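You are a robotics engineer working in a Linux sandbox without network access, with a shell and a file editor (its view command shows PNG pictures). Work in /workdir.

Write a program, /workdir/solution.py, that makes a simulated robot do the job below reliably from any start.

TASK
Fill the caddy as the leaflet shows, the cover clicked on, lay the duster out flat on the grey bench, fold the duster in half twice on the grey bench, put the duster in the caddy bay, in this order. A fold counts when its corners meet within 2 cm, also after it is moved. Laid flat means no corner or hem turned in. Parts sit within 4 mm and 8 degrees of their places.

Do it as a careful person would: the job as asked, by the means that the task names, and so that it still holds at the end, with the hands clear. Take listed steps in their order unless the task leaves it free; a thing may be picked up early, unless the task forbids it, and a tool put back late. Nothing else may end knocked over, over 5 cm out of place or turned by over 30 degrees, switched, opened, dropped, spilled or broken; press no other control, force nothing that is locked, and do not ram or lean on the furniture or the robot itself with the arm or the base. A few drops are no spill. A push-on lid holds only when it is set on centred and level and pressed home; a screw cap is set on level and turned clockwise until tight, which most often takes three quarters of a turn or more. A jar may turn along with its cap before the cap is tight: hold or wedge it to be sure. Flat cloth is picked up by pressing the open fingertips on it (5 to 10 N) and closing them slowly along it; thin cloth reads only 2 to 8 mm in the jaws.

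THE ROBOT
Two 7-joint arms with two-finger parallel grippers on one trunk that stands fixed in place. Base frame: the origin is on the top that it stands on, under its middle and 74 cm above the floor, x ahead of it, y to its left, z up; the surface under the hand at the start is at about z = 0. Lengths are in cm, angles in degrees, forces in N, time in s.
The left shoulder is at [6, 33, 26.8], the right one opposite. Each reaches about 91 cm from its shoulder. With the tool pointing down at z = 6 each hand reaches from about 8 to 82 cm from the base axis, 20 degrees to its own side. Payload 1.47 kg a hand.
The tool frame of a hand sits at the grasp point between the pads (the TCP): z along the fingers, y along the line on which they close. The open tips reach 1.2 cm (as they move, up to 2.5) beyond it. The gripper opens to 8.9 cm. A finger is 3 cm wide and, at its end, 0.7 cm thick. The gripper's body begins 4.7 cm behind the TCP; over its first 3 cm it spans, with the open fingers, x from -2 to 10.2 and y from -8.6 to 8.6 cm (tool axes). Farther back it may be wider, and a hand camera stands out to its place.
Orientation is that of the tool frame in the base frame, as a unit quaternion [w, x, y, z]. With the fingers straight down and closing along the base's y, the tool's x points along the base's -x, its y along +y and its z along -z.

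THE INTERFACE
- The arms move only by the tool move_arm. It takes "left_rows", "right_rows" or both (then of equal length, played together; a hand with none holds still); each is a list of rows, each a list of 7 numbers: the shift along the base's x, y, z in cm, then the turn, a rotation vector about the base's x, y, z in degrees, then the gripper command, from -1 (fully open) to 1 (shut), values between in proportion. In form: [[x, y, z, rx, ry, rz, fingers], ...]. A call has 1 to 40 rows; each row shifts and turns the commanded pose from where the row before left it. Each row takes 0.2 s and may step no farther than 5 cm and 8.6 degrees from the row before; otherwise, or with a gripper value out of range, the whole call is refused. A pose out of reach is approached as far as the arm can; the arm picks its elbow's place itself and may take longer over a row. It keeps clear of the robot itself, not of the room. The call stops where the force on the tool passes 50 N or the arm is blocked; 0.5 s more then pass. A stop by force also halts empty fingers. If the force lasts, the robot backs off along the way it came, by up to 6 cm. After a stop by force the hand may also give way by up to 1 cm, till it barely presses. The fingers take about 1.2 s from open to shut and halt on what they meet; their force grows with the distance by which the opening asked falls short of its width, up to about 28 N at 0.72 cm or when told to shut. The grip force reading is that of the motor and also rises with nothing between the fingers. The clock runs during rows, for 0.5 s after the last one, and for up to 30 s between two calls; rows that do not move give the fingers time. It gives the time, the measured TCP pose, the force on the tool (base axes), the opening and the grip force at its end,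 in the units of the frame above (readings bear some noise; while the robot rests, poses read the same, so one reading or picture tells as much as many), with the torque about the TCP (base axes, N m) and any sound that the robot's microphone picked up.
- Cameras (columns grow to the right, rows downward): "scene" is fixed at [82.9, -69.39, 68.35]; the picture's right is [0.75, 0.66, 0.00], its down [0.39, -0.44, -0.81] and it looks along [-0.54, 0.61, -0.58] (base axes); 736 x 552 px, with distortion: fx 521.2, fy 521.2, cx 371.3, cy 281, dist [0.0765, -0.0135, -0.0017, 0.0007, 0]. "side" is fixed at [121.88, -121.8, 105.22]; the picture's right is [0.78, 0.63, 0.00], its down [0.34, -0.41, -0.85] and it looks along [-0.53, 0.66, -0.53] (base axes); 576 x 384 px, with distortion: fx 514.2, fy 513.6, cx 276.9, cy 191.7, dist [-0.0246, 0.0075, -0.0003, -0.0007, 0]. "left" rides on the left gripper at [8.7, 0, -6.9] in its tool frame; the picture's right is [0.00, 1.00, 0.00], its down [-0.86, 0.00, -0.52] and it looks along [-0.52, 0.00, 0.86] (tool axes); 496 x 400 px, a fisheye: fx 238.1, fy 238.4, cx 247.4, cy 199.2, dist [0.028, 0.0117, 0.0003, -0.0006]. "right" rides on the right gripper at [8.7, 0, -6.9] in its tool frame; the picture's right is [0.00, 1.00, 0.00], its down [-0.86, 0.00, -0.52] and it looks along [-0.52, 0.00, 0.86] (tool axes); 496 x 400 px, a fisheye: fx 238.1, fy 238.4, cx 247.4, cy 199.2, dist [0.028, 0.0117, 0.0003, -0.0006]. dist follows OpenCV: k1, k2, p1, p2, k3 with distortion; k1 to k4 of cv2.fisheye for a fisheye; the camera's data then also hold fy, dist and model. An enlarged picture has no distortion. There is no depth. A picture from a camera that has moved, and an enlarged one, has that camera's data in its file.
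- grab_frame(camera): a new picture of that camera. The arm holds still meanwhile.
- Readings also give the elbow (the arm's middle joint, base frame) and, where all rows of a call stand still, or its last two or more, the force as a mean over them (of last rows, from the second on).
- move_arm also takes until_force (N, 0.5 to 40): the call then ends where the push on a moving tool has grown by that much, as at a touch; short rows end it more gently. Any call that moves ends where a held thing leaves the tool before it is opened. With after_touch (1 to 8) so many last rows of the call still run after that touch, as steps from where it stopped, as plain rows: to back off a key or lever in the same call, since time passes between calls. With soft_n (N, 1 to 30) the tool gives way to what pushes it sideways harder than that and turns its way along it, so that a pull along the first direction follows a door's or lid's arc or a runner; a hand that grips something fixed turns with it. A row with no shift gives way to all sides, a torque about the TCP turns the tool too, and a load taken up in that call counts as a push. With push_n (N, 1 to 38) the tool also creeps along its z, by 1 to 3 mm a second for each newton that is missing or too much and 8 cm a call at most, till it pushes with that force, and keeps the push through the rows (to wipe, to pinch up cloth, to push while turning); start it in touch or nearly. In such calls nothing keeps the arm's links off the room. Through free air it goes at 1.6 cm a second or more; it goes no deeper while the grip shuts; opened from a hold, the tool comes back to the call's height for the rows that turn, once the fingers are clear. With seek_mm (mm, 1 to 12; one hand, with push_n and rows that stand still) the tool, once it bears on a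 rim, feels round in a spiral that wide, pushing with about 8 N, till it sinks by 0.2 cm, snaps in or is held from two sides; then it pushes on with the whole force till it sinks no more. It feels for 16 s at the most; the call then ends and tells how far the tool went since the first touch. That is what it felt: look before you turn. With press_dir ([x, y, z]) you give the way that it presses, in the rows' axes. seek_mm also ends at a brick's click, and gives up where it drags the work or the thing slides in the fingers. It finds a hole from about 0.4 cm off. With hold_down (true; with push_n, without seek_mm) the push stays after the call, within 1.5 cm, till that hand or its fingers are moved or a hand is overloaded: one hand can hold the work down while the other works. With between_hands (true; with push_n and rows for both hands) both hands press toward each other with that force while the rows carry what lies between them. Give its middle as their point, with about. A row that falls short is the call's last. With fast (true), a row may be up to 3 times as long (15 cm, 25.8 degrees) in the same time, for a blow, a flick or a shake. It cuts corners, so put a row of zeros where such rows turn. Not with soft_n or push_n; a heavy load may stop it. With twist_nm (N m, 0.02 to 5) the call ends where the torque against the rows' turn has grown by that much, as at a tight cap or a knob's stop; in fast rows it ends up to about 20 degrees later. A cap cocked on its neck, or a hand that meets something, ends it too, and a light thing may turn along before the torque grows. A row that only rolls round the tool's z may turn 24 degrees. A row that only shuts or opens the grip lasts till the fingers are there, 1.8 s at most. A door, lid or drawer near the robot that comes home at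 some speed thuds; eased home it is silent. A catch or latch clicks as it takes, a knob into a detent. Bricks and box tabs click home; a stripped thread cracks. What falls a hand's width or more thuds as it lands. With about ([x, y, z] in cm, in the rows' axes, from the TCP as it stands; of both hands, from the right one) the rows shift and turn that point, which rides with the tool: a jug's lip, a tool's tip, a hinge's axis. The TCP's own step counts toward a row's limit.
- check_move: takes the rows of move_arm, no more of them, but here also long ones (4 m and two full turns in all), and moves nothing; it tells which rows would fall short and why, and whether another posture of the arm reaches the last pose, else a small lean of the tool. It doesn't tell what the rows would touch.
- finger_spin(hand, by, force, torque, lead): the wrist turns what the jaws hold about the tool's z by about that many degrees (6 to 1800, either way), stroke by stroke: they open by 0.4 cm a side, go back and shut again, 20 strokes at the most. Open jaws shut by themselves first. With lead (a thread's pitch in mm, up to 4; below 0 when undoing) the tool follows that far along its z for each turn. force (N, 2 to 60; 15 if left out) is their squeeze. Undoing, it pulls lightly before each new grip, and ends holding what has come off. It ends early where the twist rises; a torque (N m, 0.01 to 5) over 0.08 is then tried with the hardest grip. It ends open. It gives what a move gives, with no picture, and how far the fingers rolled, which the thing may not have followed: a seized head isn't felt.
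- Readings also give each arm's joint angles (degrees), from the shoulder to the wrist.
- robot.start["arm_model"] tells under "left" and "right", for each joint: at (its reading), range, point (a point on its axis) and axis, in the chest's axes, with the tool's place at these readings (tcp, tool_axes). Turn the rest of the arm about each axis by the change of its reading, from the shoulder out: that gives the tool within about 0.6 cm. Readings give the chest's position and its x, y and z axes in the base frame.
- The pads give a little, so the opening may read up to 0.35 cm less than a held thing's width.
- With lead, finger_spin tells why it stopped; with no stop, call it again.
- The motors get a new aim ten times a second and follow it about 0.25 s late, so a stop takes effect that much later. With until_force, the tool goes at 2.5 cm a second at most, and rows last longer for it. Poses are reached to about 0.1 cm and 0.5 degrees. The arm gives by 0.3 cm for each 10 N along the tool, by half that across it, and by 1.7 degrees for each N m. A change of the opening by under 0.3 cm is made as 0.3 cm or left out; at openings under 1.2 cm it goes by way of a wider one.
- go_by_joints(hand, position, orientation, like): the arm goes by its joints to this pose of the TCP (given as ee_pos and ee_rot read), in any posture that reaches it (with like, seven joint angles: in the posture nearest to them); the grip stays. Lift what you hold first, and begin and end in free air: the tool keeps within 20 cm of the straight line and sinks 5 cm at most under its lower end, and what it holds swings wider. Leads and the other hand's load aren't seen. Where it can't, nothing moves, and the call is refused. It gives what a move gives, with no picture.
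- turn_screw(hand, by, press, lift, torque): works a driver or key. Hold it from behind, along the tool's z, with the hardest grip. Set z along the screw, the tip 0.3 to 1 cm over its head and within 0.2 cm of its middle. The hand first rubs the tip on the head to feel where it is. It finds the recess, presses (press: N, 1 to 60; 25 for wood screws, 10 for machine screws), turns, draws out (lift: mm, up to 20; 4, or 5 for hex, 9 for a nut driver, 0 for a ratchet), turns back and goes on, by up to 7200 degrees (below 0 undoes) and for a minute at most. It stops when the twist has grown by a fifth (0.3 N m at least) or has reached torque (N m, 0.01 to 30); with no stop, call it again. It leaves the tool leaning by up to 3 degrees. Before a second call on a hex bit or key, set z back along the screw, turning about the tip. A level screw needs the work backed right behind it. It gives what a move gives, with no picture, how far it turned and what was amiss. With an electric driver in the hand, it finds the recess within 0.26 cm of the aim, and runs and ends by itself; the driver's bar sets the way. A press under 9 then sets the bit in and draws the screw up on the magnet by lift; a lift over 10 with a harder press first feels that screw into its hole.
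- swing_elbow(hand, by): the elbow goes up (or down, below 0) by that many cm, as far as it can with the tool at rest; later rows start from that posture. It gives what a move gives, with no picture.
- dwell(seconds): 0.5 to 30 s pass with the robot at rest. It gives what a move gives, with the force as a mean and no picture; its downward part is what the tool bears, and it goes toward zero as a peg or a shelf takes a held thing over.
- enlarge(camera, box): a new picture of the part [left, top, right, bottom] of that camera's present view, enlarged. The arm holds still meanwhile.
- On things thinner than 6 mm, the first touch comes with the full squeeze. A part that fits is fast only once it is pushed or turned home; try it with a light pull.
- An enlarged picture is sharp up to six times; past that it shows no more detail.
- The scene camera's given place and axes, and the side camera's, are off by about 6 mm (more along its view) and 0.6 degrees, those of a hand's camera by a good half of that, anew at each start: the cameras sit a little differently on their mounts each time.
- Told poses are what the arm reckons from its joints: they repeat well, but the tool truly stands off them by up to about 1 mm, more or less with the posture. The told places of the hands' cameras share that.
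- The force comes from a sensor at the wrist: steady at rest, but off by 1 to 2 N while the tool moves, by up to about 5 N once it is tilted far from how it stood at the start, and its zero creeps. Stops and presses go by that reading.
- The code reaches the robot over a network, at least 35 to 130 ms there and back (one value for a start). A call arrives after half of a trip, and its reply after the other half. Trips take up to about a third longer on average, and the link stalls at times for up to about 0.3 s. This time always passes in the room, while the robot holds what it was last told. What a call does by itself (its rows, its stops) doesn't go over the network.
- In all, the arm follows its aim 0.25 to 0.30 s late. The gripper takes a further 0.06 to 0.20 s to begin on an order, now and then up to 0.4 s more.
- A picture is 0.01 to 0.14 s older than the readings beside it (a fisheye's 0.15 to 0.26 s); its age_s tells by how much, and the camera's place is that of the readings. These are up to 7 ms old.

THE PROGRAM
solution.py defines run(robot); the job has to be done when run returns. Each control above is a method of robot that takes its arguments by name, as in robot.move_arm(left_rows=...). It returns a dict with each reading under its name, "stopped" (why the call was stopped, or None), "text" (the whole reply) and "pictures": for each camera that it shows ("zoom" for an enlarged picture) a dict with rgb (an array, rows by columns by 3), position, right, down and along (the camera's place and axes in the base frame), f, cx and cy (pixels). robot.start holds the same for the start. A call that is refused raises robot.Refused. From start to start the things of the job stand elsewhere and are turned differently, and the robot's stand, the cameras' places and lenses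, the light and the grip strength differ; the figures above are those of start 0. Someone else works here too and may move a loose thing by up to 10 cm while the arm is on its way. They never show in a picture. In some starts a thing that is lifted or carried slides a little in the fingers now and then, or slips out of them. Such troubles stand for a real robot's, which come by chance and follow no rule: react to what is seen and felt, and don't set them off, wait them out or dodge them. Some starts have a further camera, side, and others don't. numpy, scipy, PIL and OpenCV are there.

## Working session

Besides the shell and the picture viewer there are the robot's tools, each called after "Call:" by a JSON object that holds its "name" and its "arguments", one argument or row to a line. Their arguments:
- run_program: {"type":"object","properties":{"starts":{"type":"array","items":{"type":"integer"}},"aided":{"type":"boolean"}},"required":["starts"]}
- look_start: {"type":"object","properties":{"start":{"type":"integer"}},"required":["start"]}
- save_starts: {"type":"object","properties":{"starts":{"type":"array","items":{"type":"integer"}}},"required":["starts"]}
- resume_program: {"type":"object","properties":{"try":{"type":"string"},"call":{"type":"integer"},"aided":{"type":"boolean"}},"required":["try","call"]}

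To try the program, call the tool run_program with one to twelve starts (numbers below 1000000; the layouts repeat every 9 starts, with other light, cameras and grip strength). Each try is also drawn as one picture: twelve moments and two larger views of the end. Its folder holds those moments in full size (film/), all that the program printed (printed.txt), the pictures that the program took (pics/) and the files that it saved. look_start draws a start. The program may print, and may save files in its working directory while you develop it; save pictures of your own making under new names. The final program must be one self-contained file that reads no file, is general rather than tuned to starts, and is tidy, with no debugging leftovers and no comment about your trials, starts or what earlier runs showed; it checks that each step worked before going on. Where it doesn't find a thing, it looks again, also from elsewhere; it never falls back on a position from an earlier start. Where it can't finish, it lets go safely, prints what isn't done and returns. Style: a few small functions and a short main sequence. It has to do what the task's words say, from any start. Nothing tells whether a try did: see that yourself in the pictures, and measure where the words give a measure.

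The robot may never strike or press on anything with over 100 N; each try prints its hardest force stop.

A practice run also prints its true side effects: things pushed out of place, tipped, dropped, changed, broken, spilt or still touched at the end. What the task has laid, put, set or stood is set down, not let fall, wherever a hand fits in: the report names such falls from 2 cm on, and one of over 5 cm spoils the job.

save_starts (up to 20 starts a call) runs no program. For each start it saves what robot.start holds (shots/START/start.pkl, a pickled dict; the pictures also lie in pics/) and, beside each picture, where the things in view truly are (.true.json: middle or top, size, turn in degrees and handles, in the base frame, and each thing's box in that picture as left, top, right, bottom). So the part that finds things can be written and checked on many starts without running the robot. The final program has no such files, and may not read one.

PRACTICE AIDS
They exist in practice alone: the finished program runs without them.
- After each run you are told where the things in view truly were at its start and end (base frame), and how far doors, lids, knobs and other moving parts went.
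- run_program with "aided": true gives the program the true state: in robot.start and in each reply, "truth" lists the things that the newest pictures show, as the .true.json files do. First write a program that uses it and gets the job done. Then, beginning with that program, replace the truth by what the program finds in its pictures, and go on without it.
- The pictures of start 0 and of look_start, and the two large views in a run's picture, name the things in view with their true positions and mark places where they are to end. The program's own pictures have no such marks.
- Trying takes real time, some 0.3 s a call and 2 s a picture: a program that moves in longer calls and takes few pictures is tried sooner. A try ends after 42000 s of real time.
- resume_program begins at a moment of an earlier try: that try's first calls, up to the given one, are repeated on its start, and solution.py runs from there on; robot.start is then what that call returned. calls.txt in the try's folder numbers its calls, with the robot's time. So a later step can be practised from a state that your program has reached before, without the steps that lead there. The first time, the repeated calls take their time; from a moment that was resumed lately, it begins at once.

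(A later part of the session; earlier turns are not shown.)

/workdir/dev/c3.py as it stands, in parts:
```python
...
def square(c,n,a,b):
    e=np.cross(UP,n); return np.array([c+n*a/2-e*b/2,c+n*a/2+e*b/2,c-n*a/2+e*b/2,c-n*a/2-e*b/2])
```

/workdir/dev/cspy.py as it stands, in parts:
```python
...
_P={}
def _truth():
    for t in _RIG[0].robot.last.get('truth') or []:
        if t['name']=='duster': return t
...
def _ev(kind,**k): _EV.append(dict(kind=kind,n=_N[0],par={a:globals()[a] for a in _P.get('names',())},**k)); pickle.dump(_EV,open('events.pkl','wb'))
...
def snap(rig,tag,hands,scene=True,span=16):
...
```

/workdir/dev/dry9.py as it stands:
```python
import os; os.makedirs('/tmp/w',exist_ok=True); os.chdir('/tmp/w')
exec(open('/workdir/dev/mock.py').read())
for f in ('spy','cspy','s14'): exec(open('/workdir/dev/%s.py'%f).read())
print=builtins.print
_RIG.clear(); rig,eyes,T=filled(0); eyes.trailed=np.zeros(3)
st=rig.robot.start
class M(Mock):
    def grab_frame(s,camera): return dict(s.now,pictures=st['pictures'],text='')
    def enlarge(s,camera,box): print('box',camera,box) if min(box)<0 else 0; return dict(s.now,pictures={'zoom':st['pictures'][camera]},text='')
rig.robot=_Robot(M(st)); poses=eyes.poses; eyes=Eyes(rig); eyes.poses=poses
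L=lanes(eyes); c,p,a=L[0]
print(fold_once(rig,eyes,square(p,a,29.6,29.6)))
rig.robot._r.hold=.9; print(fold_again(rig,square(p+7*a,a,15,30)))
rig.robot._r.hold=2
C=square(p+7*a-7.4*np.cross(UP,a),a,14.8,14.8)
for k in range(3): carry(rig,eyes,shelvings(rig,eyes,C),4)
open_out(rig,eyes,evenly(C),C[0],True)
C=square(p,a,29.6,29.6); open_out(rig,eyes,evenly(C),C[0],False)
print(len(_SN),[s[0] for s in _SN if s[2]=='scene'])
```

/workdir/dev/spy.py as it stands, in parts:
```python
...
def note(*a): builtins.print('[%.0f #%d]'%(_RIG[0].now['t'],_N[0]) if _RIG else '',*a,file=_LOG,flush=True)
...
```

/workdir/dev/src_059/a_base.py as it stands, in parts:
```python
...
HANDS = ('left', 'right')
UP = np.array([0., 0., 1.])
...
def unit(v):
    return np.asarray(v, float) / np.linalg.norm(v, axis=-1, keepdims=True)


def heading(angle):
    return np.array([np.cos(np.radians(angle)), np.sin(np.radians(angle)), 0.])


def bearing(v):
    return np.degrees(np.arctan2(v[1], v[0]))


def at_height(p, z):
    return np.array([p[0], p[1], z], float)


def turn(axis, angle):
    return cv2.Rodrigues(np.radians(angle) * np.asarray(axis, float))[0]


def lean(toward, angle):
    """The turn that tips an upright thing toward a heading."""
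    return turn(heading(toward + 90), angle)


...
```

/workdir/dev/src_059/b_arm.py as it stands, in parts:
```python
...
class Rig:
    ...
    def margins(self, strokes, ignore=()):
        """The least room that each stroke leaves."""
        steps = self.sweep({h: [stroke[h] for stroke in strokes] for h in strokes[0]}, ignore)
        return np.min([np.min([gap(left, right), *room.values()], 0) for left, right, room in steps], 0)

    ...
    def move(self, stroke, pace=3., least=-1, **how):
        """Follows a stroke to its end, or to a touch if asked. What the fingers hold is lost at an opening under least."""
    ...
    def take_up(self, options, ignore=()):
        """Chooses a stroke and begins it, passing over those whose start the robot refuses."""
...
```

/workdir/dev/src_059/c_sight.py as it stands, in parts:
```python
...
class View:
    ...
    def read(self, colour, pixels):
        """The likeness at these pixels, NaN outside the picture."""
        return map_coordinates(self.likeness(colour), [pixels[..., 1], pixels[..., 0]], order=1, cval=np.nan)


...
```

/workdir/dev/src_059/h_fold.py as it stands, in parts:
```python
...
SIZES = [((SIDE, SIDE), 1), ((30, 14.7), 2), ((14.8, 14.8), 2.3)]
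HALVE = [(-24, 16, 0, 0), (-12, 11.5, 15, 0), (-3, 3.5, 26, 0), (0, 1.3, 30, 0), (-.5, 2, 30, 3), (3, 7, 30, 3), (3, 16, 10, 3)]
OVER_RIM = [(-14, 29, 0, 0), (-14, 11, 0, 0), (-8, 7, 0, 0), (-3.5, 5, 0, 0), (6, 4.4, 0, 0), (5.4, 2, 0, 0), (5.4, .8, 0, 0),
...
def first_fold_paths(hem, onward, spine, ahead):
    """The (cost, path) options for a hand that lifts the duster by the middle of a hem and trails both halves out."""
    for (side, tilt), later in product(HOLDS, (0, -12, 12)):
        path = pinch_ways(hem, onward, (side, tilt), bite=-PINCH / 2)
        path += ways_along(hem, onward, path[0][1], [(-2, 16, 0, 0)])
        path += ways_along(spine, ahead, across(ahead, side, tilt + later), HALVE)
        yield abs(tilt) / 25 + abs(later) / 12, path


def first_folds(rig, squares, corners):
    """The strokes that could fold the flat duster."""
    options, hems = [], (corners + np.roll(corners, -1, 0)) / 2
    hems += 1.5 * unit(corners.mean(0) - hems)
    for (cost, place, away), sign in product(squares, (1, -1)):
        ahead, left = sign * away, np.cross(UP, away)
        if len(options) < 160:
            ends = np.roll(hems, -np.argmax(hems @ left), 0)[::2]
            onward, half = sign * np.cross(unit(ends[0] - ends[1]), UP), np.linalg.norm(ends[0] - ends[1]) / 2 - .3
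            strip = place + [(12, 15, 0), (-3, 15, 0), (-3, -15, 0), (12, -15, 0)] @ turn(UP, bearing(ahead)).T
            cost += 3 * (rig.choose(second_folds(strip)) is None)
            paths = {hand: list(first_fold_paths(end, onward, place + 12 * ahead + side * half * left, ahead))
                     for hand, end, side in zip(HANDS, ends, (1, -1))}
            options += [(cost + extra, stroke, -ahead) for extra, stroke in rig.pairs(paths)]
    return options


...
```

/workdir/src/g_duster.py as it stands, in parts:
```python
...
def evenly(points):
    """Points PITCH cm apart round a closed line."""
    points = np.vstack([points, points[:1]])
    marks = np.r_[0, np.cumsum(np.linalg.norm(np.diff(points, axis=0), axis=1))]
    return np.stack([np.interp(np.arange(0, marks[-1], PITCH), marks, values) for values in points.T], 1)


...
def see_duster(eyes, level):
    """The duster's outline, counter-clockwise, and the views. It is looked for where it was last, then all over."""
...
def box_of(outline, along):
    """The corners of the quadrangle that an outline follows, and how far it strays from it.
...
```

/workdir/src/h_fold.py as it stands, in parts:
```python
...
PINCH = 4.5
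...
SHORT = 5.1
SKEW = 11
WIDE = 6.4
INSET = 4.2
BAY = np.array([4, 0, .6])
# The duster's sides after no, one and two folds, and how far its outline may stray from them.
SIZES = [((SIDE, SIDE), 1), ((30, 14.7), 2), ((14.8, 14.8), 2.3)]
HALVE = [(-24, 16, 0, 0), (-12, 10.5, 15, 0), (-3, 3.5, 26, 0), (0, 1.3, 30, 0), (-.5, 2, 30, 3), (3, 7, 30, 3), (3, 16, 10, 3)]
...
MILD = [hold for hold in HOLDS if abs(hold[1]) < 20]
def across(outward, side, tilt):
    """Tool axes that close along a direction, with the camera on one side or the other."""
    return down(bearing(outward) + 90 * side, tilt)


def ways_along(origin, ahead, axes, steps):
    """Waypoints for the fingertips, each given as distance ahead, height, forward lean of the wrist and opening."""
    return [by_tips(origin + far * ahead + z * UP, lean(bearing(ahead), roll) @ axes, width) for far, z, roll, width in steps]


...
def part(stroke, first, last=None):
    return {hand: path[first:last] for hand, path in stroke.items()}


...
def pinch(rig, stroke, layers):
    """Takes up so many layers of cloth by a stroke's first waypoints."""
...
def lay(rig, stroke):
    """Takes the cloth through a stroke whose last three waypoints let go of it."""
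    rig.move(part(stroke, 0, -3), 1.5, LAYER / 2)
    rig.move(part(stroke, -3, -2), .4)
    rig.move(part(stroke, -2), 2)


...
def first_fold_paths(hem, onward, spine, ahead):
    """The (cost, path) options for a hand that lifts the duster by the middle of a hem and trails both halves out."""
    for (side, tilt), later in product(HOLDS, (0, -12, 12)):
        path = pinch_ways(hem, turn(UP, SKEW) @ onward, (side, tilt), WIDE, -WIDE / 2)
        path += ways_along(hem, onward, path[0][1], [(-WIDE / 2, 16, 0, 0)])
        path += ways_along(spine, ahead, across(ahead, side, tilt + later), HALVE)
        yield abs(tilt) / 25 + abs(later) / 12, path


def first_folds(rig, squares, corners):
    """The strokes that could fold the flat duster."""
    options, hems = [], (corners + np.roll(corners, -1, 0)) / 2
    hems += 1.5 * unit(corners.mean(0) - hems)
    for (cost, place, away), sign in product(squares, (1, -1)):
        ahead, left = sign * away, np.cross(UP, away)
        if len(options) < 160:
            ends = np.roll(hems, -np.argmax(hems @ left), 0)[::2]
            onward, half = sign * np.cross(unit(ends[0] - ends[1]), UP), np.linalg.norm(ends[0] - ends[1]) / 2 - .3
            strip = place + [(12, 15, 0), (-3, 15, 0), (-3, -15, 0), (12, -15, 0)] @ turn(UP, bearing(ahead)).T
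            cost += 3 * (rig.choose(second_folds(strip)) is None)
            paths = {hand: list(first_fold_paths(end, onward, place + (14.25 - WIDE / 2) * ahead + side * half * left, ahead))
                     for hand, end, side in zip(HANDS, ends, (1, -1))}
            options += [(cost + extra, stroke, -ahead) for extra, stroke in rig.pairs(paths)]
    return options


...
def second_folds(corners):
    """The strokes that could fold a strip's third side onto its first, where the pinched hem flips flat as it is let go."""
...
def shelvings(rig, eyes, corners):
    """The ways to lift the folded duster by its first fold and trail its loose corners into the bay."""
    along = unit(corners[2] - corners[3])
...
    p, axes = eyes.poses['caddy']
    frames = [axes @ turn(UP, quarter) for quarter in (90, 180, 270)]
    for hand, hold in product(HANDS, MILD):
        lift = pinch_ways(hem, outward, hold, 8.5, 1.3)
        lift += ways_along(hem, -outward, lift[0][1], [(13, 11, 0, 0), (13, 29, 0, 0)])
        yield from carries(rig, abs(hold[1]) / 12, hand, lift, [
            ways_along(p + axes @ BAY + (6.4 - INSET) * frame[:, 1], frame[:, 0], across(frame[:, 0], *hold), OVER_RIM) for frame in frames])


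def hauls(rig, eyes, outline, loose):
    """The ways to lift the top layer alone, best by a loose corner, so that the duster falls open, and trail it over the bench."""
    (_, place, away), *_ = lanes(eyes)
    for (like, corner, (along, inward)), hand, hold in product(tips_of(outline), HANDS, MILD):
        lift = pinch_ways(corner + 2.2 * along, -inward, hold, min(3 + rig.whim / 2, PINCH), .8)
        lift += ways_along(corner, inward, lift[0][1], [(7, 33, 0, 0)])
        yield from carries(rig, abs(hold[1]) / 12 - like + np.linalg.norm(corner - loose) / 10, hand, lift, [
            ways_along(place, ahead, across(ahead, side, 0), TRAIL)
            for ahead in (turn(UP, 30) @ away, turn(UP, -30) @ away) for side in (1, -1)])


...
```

```bash
cd /workdir
python3 - <<'E'
def sub(f,a,b):
    s=open(f).read(); assert s.count(a)==1,(f,a,s.count(a)); open(f,'w').write(s.replace(a,b))
h='src/h_fold.py'
sub(h,"SKEW = 11\nWIDE = 6.4\n","")
sub(h,"turn(UP, SKEW) @ onward, (side, tilt), WIDE, -WIDE / 2)","onward, (side, tilt), bite=-PINCH / 2)")
sub(h,"[(-WIDE / 2, 16, 0, 0)])","[(-2, 16, 0, 0)])")
sub(h,"place + (14.25 - WIDE / 2) * ahead + side","place + 12 * ahead + side")
sub(h,"(-12, 10.5, 15, 0)","(-12, 11.5, 15, 0)")
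sub(h,"INSET = 4.2\n","INSET = 5.5\nSNUG = 15.2\n")
sub(h,"(6.4 - INSET)","(6 - INSET)")
sub(h,'''def hauls(''','''def nudges(eyes, corners):
    """The strokes that could slide the duster's loose corners snug into a corner of the bay."""
    p, axes = eyes.poses['caddy']
    hems = unit(corners[0] + corners[1] - corners[2] - corners[3])
    twist = (bearing(axes[:, 0]) - bearing(hems) + 45) % 90 - 45
    start, ahead = .85 * corners.mean(0) + .15 * corners[0], turn(UP, twist) @ hems
    end = at_height(p + axes @ BAY, 0)
    for way, back in ((ahead, corners[3]), (np.cross(ahead, UP), corners[1])):
        end += way * (9.4 - SNUG + way @ turn(UP, twist) @ (start - back))
    for hand, hold in product(HANDS, MILD):
        path = ways_along(start, hems, across(hems, *hold), [(0, 18, 0, 6), (0, 5.5, 0, 6), (0, 1.5, 0, 6)])
        yield abs(hold[1]) / 12, {hand: path + ways_along(end, ahead, across(ahead, *hold), [(0, 2.7, 0, 6), (0, 18, 0, 6)])}


def nudge(rig, options):
    _, stroke = rig.take_up(options, ['caddy'])
    rig.move(part(stroke, 1, 2))
    rig.move(part(stroke, 2, 3), .5, until_force=3)
    rig.move(part(stroke, 3, 4), .3, push_n=4, press_dir=[0, 0, -1])
    rig.move(part(stroke, 4))


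def hauls(''')
E
cat > dev/s15.py <<'E'

# ---- study: peel series in fold 2, jog series in the bay
_S=dict(n=0); _P['names']=('VAR',); VAR=''
def _hash(): return int(abs(_RIG[0].robot.start['pictures']['scene']['position'][0])*100)
def _corners(rig):
    rig.robot.grab_frame(camera='scene'); t=_truth(); return np.array(t['own_corners']) if t else np.zeros((4,3))
def fold_again(rig,corners):
    global SHORT,VAR
    SHORT=4.4; roll=(0,20)[_hash()%2]; VAR='r%d'%roll
    C=np.roll(corners,1,0); start=C[2:].mean(0)
    _,stroke,way=rig.take_up(second_folds(C)); hand,=stroke; axes=lean(bearing(way),-12)@stroke[hand][4][1]
    pinch(rig,stroke,2); rig.move(part(stroke,3,4)); c0=_corners(rig); R=np.argsort(-c0@way)[:2]; R=R[np.argsort(c0[R,2])]; u=np.cross(UP,way); c=c0
    for z in (18.5,21,23):
        ways=ways_along(start,way,axes,[(8.6,7,0,0),(13,10,roll,0),(z+3,z,roll,0),(13,10,roll,0)])[z>19:]
        if rig.margins([{hand:ways}])[0]<-.5: note('PEEL unsafe',z); break
        rig.move({hand:ways[:-1]},1.5,.2); snap(rig,'p%d'%z,[hand],span=30)
        rig.move({hand:ways[-1:]},1.5,.2); c=_corners(rig)
        note('PEEL',VAR,z,'drift %.1f,%.1f'%((c-c0)[R[0]]@u,(c-c0)[R[0]]@way),'top %.1f,%.1f'%((c[R[1]]-c[R[0]])@u,(c[R[1]]-c[R[0]])@way))
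    shift=(c-c0)[R[0]]*(1,1,0); shift*=np.linalg.norm(shift)<4
    lay(rig,{hand:[(p+shift,a,w) for p,a,w in stroke[hand][5:]]})
    note('DID fold_again'); _ev('lay',r=way,stroke=stroke); VAR=''
    return way
_tend=tend_duster
def tend_duster(rig,eyes,folds):
    global SNUG,VAR
    _S['n']+=1
    if _S['n']>12 and not folds: return True
    if _tend(rig,eyes,folds):
        for SNUG in (15.8,15.1,14.4):
            o=_VIEWS[-1]['outline']; VAR='j%.1f'%SNUG
            nudge(rig,nudges(eyes,box_of(evenly(o[ConvexHull(o[:,:2]).vertices]),folds[0])[0]))
            _ev('lay',r=np.eye(3),stroke={'left':0}); eyes.looks=0; o,views=see_duster(eyes,1.8)
        return True
E
./build.sh && sed -i "s/'s14'/'s15'/" dev/dry9.py && cat >> dev/dry9.py <<'E'
p,ax=eyes.poses['caddy']; C=square(at_height(p+ax@BAY,0),heading(3),14.8,14.8); C=box_of(evenly(C),heading(0))[0]; o=list(nudges(eyes,C)); print(C,[w[0] for w in o[0][1]['left']]); nudge(rig,o)
E
timeout 500 python3 dev/dry9.py 2>&1 | tail -8; ./build.sh dev/spy.py dev/cspy.py dev/s15.py
```

```text
[-1.  0. -0.]
[-0. -1.  0.]
6 ['p18', 'p21', 'p23']
[[45.38 32.    0.  ]
 [44.6  46.78  0.  ]
 [29.82 46.    0.  ]
 [30.6  31.22  0.  ]] [array([38.77, 37.95, 20.08]), array([38.77, 37.95,  7.58]), array([38.77, 37.95,  3.58]), array([40.31, 36.29,  4.78]), array([40.31, 36.29, 20.08])]
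```

```bash
cd /workdir && wc -l src/*.py && cat dev/s15.py && tail -5 solution.py
```

```text
   69 src/a_base.py
  278 src/b_arm.py
  170 src/c_sight.py
   57 src/d_things.py
   98 src/e_eyes.py
  218 src/f_parts.py
  121 src/g_duster.py
  330 src/h_fold.py
   30 src/z_main.py
 1371 total

# ---- study: peel series in fold 2, jog series in the bay
_S=dict(n=0); _P['names']=('VAR',); VAR=''
def _hash(): return int(abs(_RIG[0].robot.start['pictures']['scene']['position'][0])*100)
def _corners(rig):
    rig.robot.grab_frame(camera='scene'); t=_truth(); return np.array(t['own_corners']) if t else np.zeros((4,3))
def fold_again(rig,corners):
    global SHORT,VAR
    SHORT=4.4; roll=(0,20)[_hash()%2]; VAR='r%d'%roll
    C=np.roll(corners,1,0); start=C[2:].mean(0)
    _,stroke,way=rig.take_up(second_folds(C)); hand,=stroke; axes=lean(bearing(way),-12)@stroke[hand][4][1]
    pinch(rig,stroke,2); rig.move(part(stroke,3,4)); c0=_corners(rig); R=np.argsort(-c0@way)[:2]; R=R[np.argsort(c0[R,2])]; u=np.cross(UP,way); c=c0
    for z in (18.5,21,23):
        ways=ways_along(start,way,axes,[(8.6,7,0,0),(13,10,roll,0),(z+3,z,roll,0),(13,10,roll,0)])[z>19:]
        if rig.margins([{hand:ways}])[0]<-.5: note('PEEL unsafe',z); break
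        rig.move({hand:ways[:-1]},1.5,.2); snap(rig,'p%d'%z,[hand],span=30)
        rig.move({hand:ways[-1:]},1.5,.2); c=_corners(rig)
        note('PEEL',VAR,z,'drift %.1f,%.1f'%((c-c0)[R[0]]@u,(c-c0)[R[0]]@way),'top %.1f,%.1f'%((c[R[1]]-c[R[0]])@u,(c[R[1]]-c[R[0]])@way))
    shift=(c-c0)[R[0]]*(1,1,0); shift*=np.linalg.norm(shift)<4
    lay(rig,{hand:[(p+shift,a,w) for p,a,w in stroke[hand][5:]]})
    note('DID fold_again'); _ev('lay',r=way,stroke=stroke); VAR=''
    return way
_tend=tend_duster
def tend_duster(rig,eyes,folds):
    global SNUG,VAR
    _S['n']+=1
    if _S['n']>12 and not folds: return True
    if _tend(rig,eyes,folds):
        for SNUG in (15.8,15.1,14.4):
            o=_VIEWS[-1]['outline']; VAR='j%.1f'%SNUG
            nudge(rig,nudges(eyes,box_of(evenly(o[ConvexHull(o[:,:2]).vertices]),folds[0])[0]))
            _ev('lay',r=np.eye(3),stroke={'left':0}); eyes.looks=0; o,views=see_duster(eyes,1.8)
        return True
        for SNUG in (15.8,15.1,14.4):
            o=_VIEWS[-1]['outline']; VAR='j%.1f'%SNUG
            nudge(rig,nudges(eyes,box_of(evenly(o[ConvexHull(o[:,:2]).vertices]),folds[0])[0]))
            _ev('lay',r=np.eye(3),stroke={'left':0}); eyes.looks=0; o,views=see_duster(eyes,1.8)
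        return True
```

```bash
cd /workdir && cat src/h_fold.py src/z_main.py
```

```text
# ---------------------------------------------------------------- handling the duster

PINCH = 4.5
BITE = .9
HELD = 4.2
LAYER = .45
LOW = 1.5
SHORT = 5.1
INSET = 5.5
SNUG = 15.2
BAY = np.array([4, 0, .6])
# The duster's sides after no, one and two folds, and how far its outline may stray from them.
SIZES = [((SIDE, SIDE), 1), ((30, 14.7), 2), ((14.8, 14.8), 2.3)]
HALVE = [(-24, 16, 0, 0), (-12, 11.5, 15, 0), (-3, 3.5, 26, 0), (0, 1.3, 30, 0), (-.5, 2, 30, 3), (3, 7, 30, 3), (3, 16, 10, 3)]
OVER_RIM = [(-14, 29, 0, 0), (-14, 11, 0, 0), (-8, 7, 0, 0), (-3.5, 5, 0, 0), (5.1, 4.4, 0, 0), (4.5, 2, 0, 0), (4.5, .8, 0, 0),
            (1.1, 1.5, 0, 8.7), (1.1, 15, 0, 8.7)]
TRAIL = [(-2, 36, 0, 0), (-8, 32, 0, 0), (3, 17, 0, 0), (15, 2, 0, 0), (15, -.3, 0, 0), (17, 1.5, 0, 4), (17, 15, 0, 4)]
HOLDS = list(product((1, -1), (0, -12, 12, -24, 24)))
ROLLS = {True: [(15, 0), (40, 0)], False: [(15, 0), (30, -15)]}
MILD = [hold for hold in HOLDS if abs(hold[1]) < 20]


def across(outward, side, tilt):
    """Tool axes that close along a direction, with the camera on one side or the other."""
    return down(bearing(outward) + 90 * side, tilt)


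def ways_along(origin, ahead, axes, steps):
    """Waypoints for the fingertips, each given as distance ahead, height, forward lean of the wrist and opening."""
    return [by_tips(origin + far * ahead + z * UP, lean(bearing(ahead), roll) @ axes, width) for far, z, roll, width in steps]


def pinch_ways(hem, outward, hold, width=PINCH, bite=BITE):
    """Four waypoints: down onto the cloth with the outer finger just inside a hem, and up again shut."""
    return ways_along(hem - bite * outward, -outward, across(outward, *hold),
                      [(9, 18, 0, width), (width / 2, 5, 0, width), (width / 2, .5, 0, width), (width - .3, 3.5, 0, 0)])


def set_down_ways(hem, outward, axes, z):
    """Nine waypoints that put a pinched hem down at a place, undo the pinch and stroke its pleat out."""
    return ways_along(hem - HELD * outward, outward, axes,
                      [(1.3, z + 1.5, 0, 0), (0, z - .3, 0, 0), (0, -.3, 0, 0), (2.3, z, 0, 5), (2.3, 5, 0, 5),
                       (-3.2, 5, 0, 1.3), (-3.2, .2, 0, 1.3), (0, .5, 0, 7.7), (0, 15, 0, 7.7)])


def trail_ways(hem, ahead, axes, roll):
    """Four waypoints that trail the hanging duster ahead, its lower hem coming to lie at a place."""
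    return ways_along(hem, ahead, axes, [(3, 33, roll, 0), (-2, 27, roll, 0), (4, 23.3, roll, 0), (20, 6.5, 0, 0)])


def part(stroke, first, last=None):
    return {hand: path[first:last] for hand, path in stroke.items()}


def rub(rig, stroke, force):
    """Presses the fingertips on the cloth at a waypoint, and opens or shuts them along it for the next one.

    Shut fingers first part a little and settle. Then the hand shifts so that the inner finger stays put.
    """
    rig.move(part(stroke, 0, 1), .5, until_force=3)
    first = max(rig.asked[hand] or max(rig.width(hand) + .8, 1.3) for hand in stroke)
    last = max(next(iter(stroke.values()))[1][2], .5)
    widths = np.r_[np.arange(first, max(last, 1.2), np.copysign(.45, last - first)), [last] * 4]
    rows = {}
    for hand, (here, there, *_) in stroke.items():
        way = unit(at_height(there[0] - here[0], 0))
        rows[hand] = [[0, 0, 0, 0, 0, 0, width] for width in [here[2]] * 4 + [first] * 7] + [
            [*way * abs(now - then) / 2 + (tip_length(now) - tip_length(then)) * UP, 0, 0, 0, now * (now > 1.2)]
            for then, now in zip(widths, widths[1:])]
    rig.play(rows, push_n=force, press_dir=[0, 0, -1])


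def pinch(rig, stroke, layers):
    """Takes up so many layers of cloth by a stroke's first waypoints."""
    rig.move(part(stroke, 1, 2))
    rub(rig, part(stroke, 2), 10)
    if any(not LAYER * (layers - .5) < rig.width(hand) < 3 for hand in stroke):
        rig.grip(stroke, PINCH)
        raise Setback('the pinch missed the cloth')


def lay(rig, stroke):
    """Takes the cloth through a stroke whose last three waypoints let go of it."""
    rig.move(part(stroke, 0, -3), 1.5, LAYER / 2)
    rig.move(part(stroke, -3, -2), .4)
    rig.move(part(stroke, -2), 2)


def lay_pressed(rig, stroke, force=7):
    """Takes the cloth through a stroke, and undoes the pinch with the fingertips pressed on it."""
    rig.move(part(stroke, 0, -3), 1.5, LAYER / 2)
    rub(rig, part(stroke, -3), force)
    rig.move(part(stroke, -1))


def lay_smooth(rig, stroke):
    """Takes the cloth through a stroke that ends with setting its hem down."""
    lay_pressed(rig, part(stroke, 0, -4))
    lay_pressed(rig, part(stroke, -4), 4)


def spread_paths(corner, inward, along, hem, ahead, asides):
    """The (cost, path) options for a hand that takes a corner, with the trailing at each of two distances aside."""
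    for hold, later, (roll, last) in product(HOLDS, HOLDS, ROLLS[ahead[0] > 0]):
        axes = lean(bearing(ahead), last) @ across(ahead, *later)
        path = pinch_ways(corner + 1.5 * along, -inward, hold)
        path += ways_along(corner + 1.5 * along, inward, path[0][1], [(7, 13, 0, 0)])
        narrow, wide = (trail_ways(hem + aside, ahead, axes, roll) + set_down_ways(hem + aside + SIDE * ahead, ahead, axes, LOW)
                        for aside in asides)
        path = [(*wide[0][:2], PINCH)] + path[1:] + narrow + narrow[3::-1] + wide
        twist = Rotation.from_matrix(axes @ path[1][1].T).magnitude()
        if twist < 2.6:
            yield twist + 2 * (hold[0] != later[0]) + (abs(hold[1]) + abs(later[1]) + roll / 4 + abs(last)) / 40, path


def spreads(rig, squares, tips):
    """The strokes that could lay the duster out by the two ends of a hem, on the best of the squares that will do."""
    (_, first, (onward, first_in)), (_, second, (second_in, back)) = tips
    corners = (first, first_in, onward), (second, second_in, back)
    narrow = np.linalg.norm(np.subtract(*(corner + HELD * inward + 1.5 * along for corner, inward, along in corners))) / 2
    options = []
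    for (cost, place, away), sign in product(squares, (1, -1)):
        ahead, left = sign * away, np.cross(UP, away)
        if len(options) < 80 and unit(np.cross(second - first, UP)) @ ahead > -.4:
            paths = {hand: list(spread_paths(*corner, place - SIDE / 2 * ahead, ahead,
                                             np.outer([np.clip(narrow - .5, 7, 12), 14], side * left)))
                     for hand, side, corner in zip(HANDS, (1, -1), corners[::-sign])}
            options += [(cost + extra, stroke, place, ahead) for extra, stroke in rig.pairs(paths)]
    return options


def spread(rig, eyes, options):
    """Lifts the duster with both hands, pulls it taut between them and lays it out."""
    _, stroke, place, ahead = rig.take_up(options)
    pinch(rig, stroke, 1)
    eyes.duster, eyes.trailed = place, ahead
    rig.move(part(stroke, 3, 6), 2.5, LAYER / 2)
    rig.move(part(stroke, 22, 23), .4, LAYER / 2, until_force=2)
    narrow, wide = (np.linalg.norm(stroke['left'][k][0] - stroke['right'][k][0]) for k in (5, 22))
    share = max(np.linalg.norm(rig.pose('left')[0] - rig.pose('right')[0]) - .6 - narrow, 0) / (wide - narrow)
    lay_smooth(rig, {h: [between(*ways, share) for ways in zip(path[6:18], path[23:])] for h, path in stroke.items()})


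def first_fold_paths(hem, onward, spine, ahead):
    """The (cost, path) options for a hand that lifts the duster by the middle of a hem and trails both halves out."""
    for (side, tilt), later in product(HOLDS, (0, -12, 12)):
        path = pinch_ways(hem, onward, (side, tilt), bite=-PINCH / 2)
        path += ways_along(hem, onward, path[0][1], [(-2, 16, 0, 0)])
        path += ways_along(spine, ahead, across(ahead, side, tilt + later), HALVE)
        yield abs(tilt) / 25 + abs(later) / 12, path


def first_folds(rig, squares, corners):
    """The strokes that could fold the flat duster."""
    options, hems = [], (corners + np.roll(corners, -1, 0)) / 2
    hems += 1.5 * unit(corners.mean(0) - hems)
    for (cost, place, away), sign in product(squares, (1, -1)):
        ahead, left = sign * away, np.cross(UP, away)
        if len(options) < 160:
            ends = np.roll(hems, -np.argmax(hems @ left), 0)[::2]
            onward, half = sign * np.cross(unit(ends[0] - ends[1]), UP), np.linalg.norm(ends[0] - ends[1]) / 2 - .3
            strip = place + [(12, 15, 0), (-3, 15, 0), (-3, -15, 0), (12, -15, 0)] @ turn(UP, bearing(ahead)).T
            cost += 3 * (rig.choose(second_folds(strip)) is None)
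            paths = {hand: list(first_fold_paths(end, onward, place + 12 * ahead + side * half * left, ahead))
                     for hand, end, side in zip(HANDS, ends, (1, -1))}
            options += [(cost + extra, stroke, -ahead) for extra, stroke in rig.pairs(paths)]
    return options


def fold_once(rig, eyes, corners):
    """Folds the flat duster. Gives the way that the hems come to face."""
    _, stroke, way = rig.take_up(first_folds(rig, lanes(eyes), corners))
    pinch(rig, stroke, 1)
    lay(rig, part(stroke, 3))
    return way


def second_folds(corners):
    """The strokes that could fold a strip's third side onto its first, where the pinched hem flips flat as it is let go."""
    start, end = corners[2:].mean(0), corners[:2].mean(0)
    ahead = unit(end - start)
    for hand, (side, tilt), later in product(HANDS, HOLDS, (0, -12, 12)):
        axes = across(-ahead, side, tilt + later)
        path = pinch_ways(start, -ahead, (side, tilt))
        path += ways_along(start, ahead, axes, [(8.6, 7, 12, 0), (15.6, 9.5, 28, 0)])
        path += ways_along(end - SHORT * ahead, ahead, axes,
                           [(-3.3, 7, 35, 0), (0, 3, 35, 0), (-.9, 3.7, 35, 3.2), (2, 7.5, 35, 3.2), (2, 15, 15, 3.2)])
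        yield abs(tilt) / 25 + abs(later) / 8, {hand: path}, ahead


def fold_again(rig, corners):
    """Folds the strip. Gives the way that the end which it moved comes to face."""
    _, stroke, way = rig.take_up(second_folds(np.roll(corners, 1, 0)))
    pinch(rig, stroke, 2)
    lay(rig, part(stroke, 3))
    return way


def sweeps(corners):
    """The strokes that could brush a turned-back hem out toward the first side."""
    ahead = np.cross(unit(corners[1] - corners[0]), UP)
    for hand, hold in product(HANDS, MILD):
        steps = [(-12, 18, 0, 1.5), (-12, 3.8, 0, 1.5), (-8, 3, 0, 1.5), (.5, 2.8, 0, 1.5), (.5, 15, 0, 1.5)]
        yield abs(hold[1]) / 12, {hand: ways_along(.4 * corners[0] + .6 * corners[1], ahead, across(ahead, *hold), steps)}


def carries(rig, cost, hand, lift, paths):
    """The option, if any is safe, of a lifting stroke and the best of some strokes to go on with."""
    now = rig.posture(hand, lift[-1])
    best = rig.choose([(cost + np.abs(rig.posture(hand, path[0]) - now).max() / 120, {hand: path}) for path in paths], ['caddy'])
    return [(best[0], {hand: lift}, best[1])] if best else []


def carry(rig, eyes, options, layers):
    """Lifts the duster with one hand and lays it down elsewhere. Gives the turn that it got."""
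    _, lift, onward = rig.take_up(options, ['caddy'])
    pinch(rig, lift, layers)
    rig.move(part(lift, 3), 1.5, LAYER / 2)
    rig.begin(onward)
    hand, = lift
    eyes.duster = at_height(onward[hand][-5][0], 0)
    lay_pressed(rig, onward)
    return onward[hand][0][1] @ lift[hand][0][1].T


def shelvings(rig, eyes, corners):
    """The ways to lift the folded duster by its first fold and trail its loose corners into the bay."""
    along = unit(corners[2] - corners[3])
    hem, outward = corners[3] + INSET * along, np.cross(UP, along)
    p, axes = eyes.poses['caddy']
    frames = [axes @ turn(UP, quarter) for quarter in (90, 180, 270)]
    for hand, hold in product(HANDS, MILD):
        lift = pinch_ways(hem, outward, hold, 8.5, 1.3)
        lift += ways_along(hem, -outward, lift[0][1], [(13, 11, 0, 0), (13, 29, 0, 0)])
        yield from carries(rig, abs(hold[1]) / 12, hand, lift, [
            ways_along(p + axes @ BAY + (6 - INSET) * frame[:, 1], frame[:, 0], across(frame[:, 0], *hold), OVER_RIM) for frame in frames])


def nudges(eyes, corners):
    """The strokes that could slide the duster's loose corners snug into a corner of the bay."""
    p, axes = eyes.poses['caddy']
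    hems = unit(corners[0] + corners[1] - corners[2] - corners[3])
    twist = (bearing(axes[:, 0]) - bearing(hems) + 45) % 90 - 45
    start, ahead = .85 * corners.mean(0) + .15 * corners[0], turn(UP, twist) @ hems
    end = at_height(p + axes @ BAY, 0)
    for way, back in ((ahead, corners[3]), (np.cross(ahead, UP), corners[1])):
        end += way * (9.4 - SNUG + way @ turn(UP, twist) @ (start - back))
    for hand, hold in product(HANDS, MILD):
        path = ways_along(start, hems, across(hems, *hold), [(0, 18, 0, 6), (0, 5.5, 0, 6), (0, 1.5, 0, 6)])
        yield abs(hold[1]) / 12, {hand: path + ways_along(end, ahead, across(ahead, *hold), [(0, 2.7, 0, 6), (0, 18, 0, 6)])}


def nudge(rig, options):
    _, stroke = rig.take_up(options, ['caddy'])
    rig.move(part(stroke, 1, 2))
    rig.move(part(stroke, 2, 3), .5, until_force=3)
    rig.move(part(stroke, 3, 4), .3, push_n=4, press_dir=[0, 0, -1])
    rig.move(part(stroke, 4))


def hauls(rig, eyes, outline, loose):
    """The ways to lift the top layer alone, best by a loose corner, so that the duster falls open, and trail it over the bench."""
    (_, place, away), *_ = lanes(eyes)
    for (like, corner, (along, inward)), hand, hold in product(tips_of(outline), HANDS, MILD):
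        lift = pinch_ways(corner + 2.2 * along, -inward, hold, min(3 + rig.whim / 2, PINCH), .8)
        lift += ways_along(corner, inward, lift[0][1], [(7, 33, 0, 0)])
        yield from carries(rig, abs(hold[1]) / 12 - like + np.linalg.norm(corner - loose) / 10, hand, lift, [
            ways_along(place, ahead, across(ahead, side, 0), TRAIL)
            for ahead in (turn(UP, 30) @ away, turn(UP, -30) @ away) for side in (1, -1)])


def hem_ends(eyes, outline):
    """Pairs of the outline's pointed places, counter-clockwise, with the doubt that they are the two ends of a hem.

    The hem that trailed in the last laying is the one to trust.
    """
    tips, rated = list(tips_of(outline)), []
    for i, j in permutations(range(len(tips)), 2):
        (one, here, _), (other, there, _) = tips[i], tips[j]
        length = np.linalg.norm(there - here)
        straight = np.linalg.norm(np.linspace(here, there, 20)[:, None] - outline, axis=2).min(1).max() < 2
        passed = sum(max(0, 1 + tip[0] / 1.5) for tip in (tips * 2)[i + 1:j + len(tips) * (j < i)])
        if 14 < length < SIDE + 2:
            rated.append((3 * passed - one - other - 2 * (straight and length > SIDE - 3) + (here + there) @ eyes.trailed / 20
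                          + eyes.rig.chance.random() * eyes.rig.whim / 4, (tips[i], tips[j])))
    return sorted(rated, key=lambda entry: entry[0])


def open_out(rig, eyes, outline, loose, folded):
    """Spreads the duster with both hands. If it is folded, stays doubled or is out of their reach, one shakes it out."""
    squares, options, areas = lanes(eyes), [], eyes.areas
    areas.append(cv2.contourArea(outline[:, :2].astype(np.float32)) / SIDE ** 2)
    doubled = folded or len(areas) > 3 and max(areas[-3:]) < min(max(areas[:-3]) + .08, .7)
    for doubt, tips in hem_ends(eyes, outline):
        if not doubled and all(cost > 3 * doubt + 4 for cost, *_ in options):
            options += [(cost + 3 * doubt, *rest) for cost, *rest in spreads(rig, squares, tips)]
    if options:
        spread(rig, eyes, options)
    else:
        areas.clear()
        carry(rig, eyes, hauls(rig, eyes, outline, loose), 1)


def tend_duster(rig, eyes, folds):
    """Looks at the duster and takes it one step further; folds lists the directions of those made so far."""
    outline, views = see_duster(eyes, 1.8 if len(folds) == 2 else .3)
    if len(folds) == 2:
        outline = evenly(outline[ConvexHull(outline[:, :2]).vertices])
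    corners, stray = box_of(outline, folds[0] if folds else heading(0))
    sides, slack = SIZES[len(folds)]
    stray = max(stray, *np.abs(np.linalg.norm(corners - np.roll(corners, -1, 0), axis=1) - sides * 2))
    creased = len(folds) == 2 and creasing(views, corners) > .08
    p, axes = eyes.poses['caddy']
    if stray > slack or rig.whim > (1 if creased else 3):
        open_out(rig, eyes, outline, corners[0], bool(folds))
        folds.clear()
    elif not folds:
        folds.append(fold_once(rig, eyes, corners))
    elif len(folds) == 1:
        folds.append(fold_again(rig, corners))
    elif creased:
        rig.move(rig.take_up(sweeps(np.roll(corners, 1, 0)), ['caddy'])[1], 1.5)
        raise Setback('a hem was turned back')
    elif np.abs((outline - p) @ axes - BAY).max() > 9.7:
        folds[0] = carry(rig, eyes, shelvings(rig, eyes, corners), 4) @ folds[0]
    else:
        return True
    return False


# ---------------------------------------------------------------- the job

def persist(rig, what, tries, step, *arguments):
    """Repeats a step till it tells that it is done, letting go after each setback."""
    rig.whim = 0
    for _ in range(tries):
        try:
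            if step(*arguments):
                return True
            rig.whim = 0
        except (Setback, rig.robot.Refused) as setback:
            print(f'Setback ({what}): {setback}')
            rig.whim += 1
            rig.let_go()
    print(f'Not done: {what}')
    return False


def fill_caddy(rig, eyes):
    return (persist(rig, 'finding the caddy and the board', 4, eyes.survey)
            and all(persist(rig, f'placing the {name}', 12, stow, rig, eyes, name) for name in PARTS))


def run(robot):
    rig = Rig(robot)
    eyes = Eyes(rig)
    if fill_caddy(rig, eyes):
        persist(rig, 'folding and stowing the duster', 36, tend_duster, rig, eyes, [])
```

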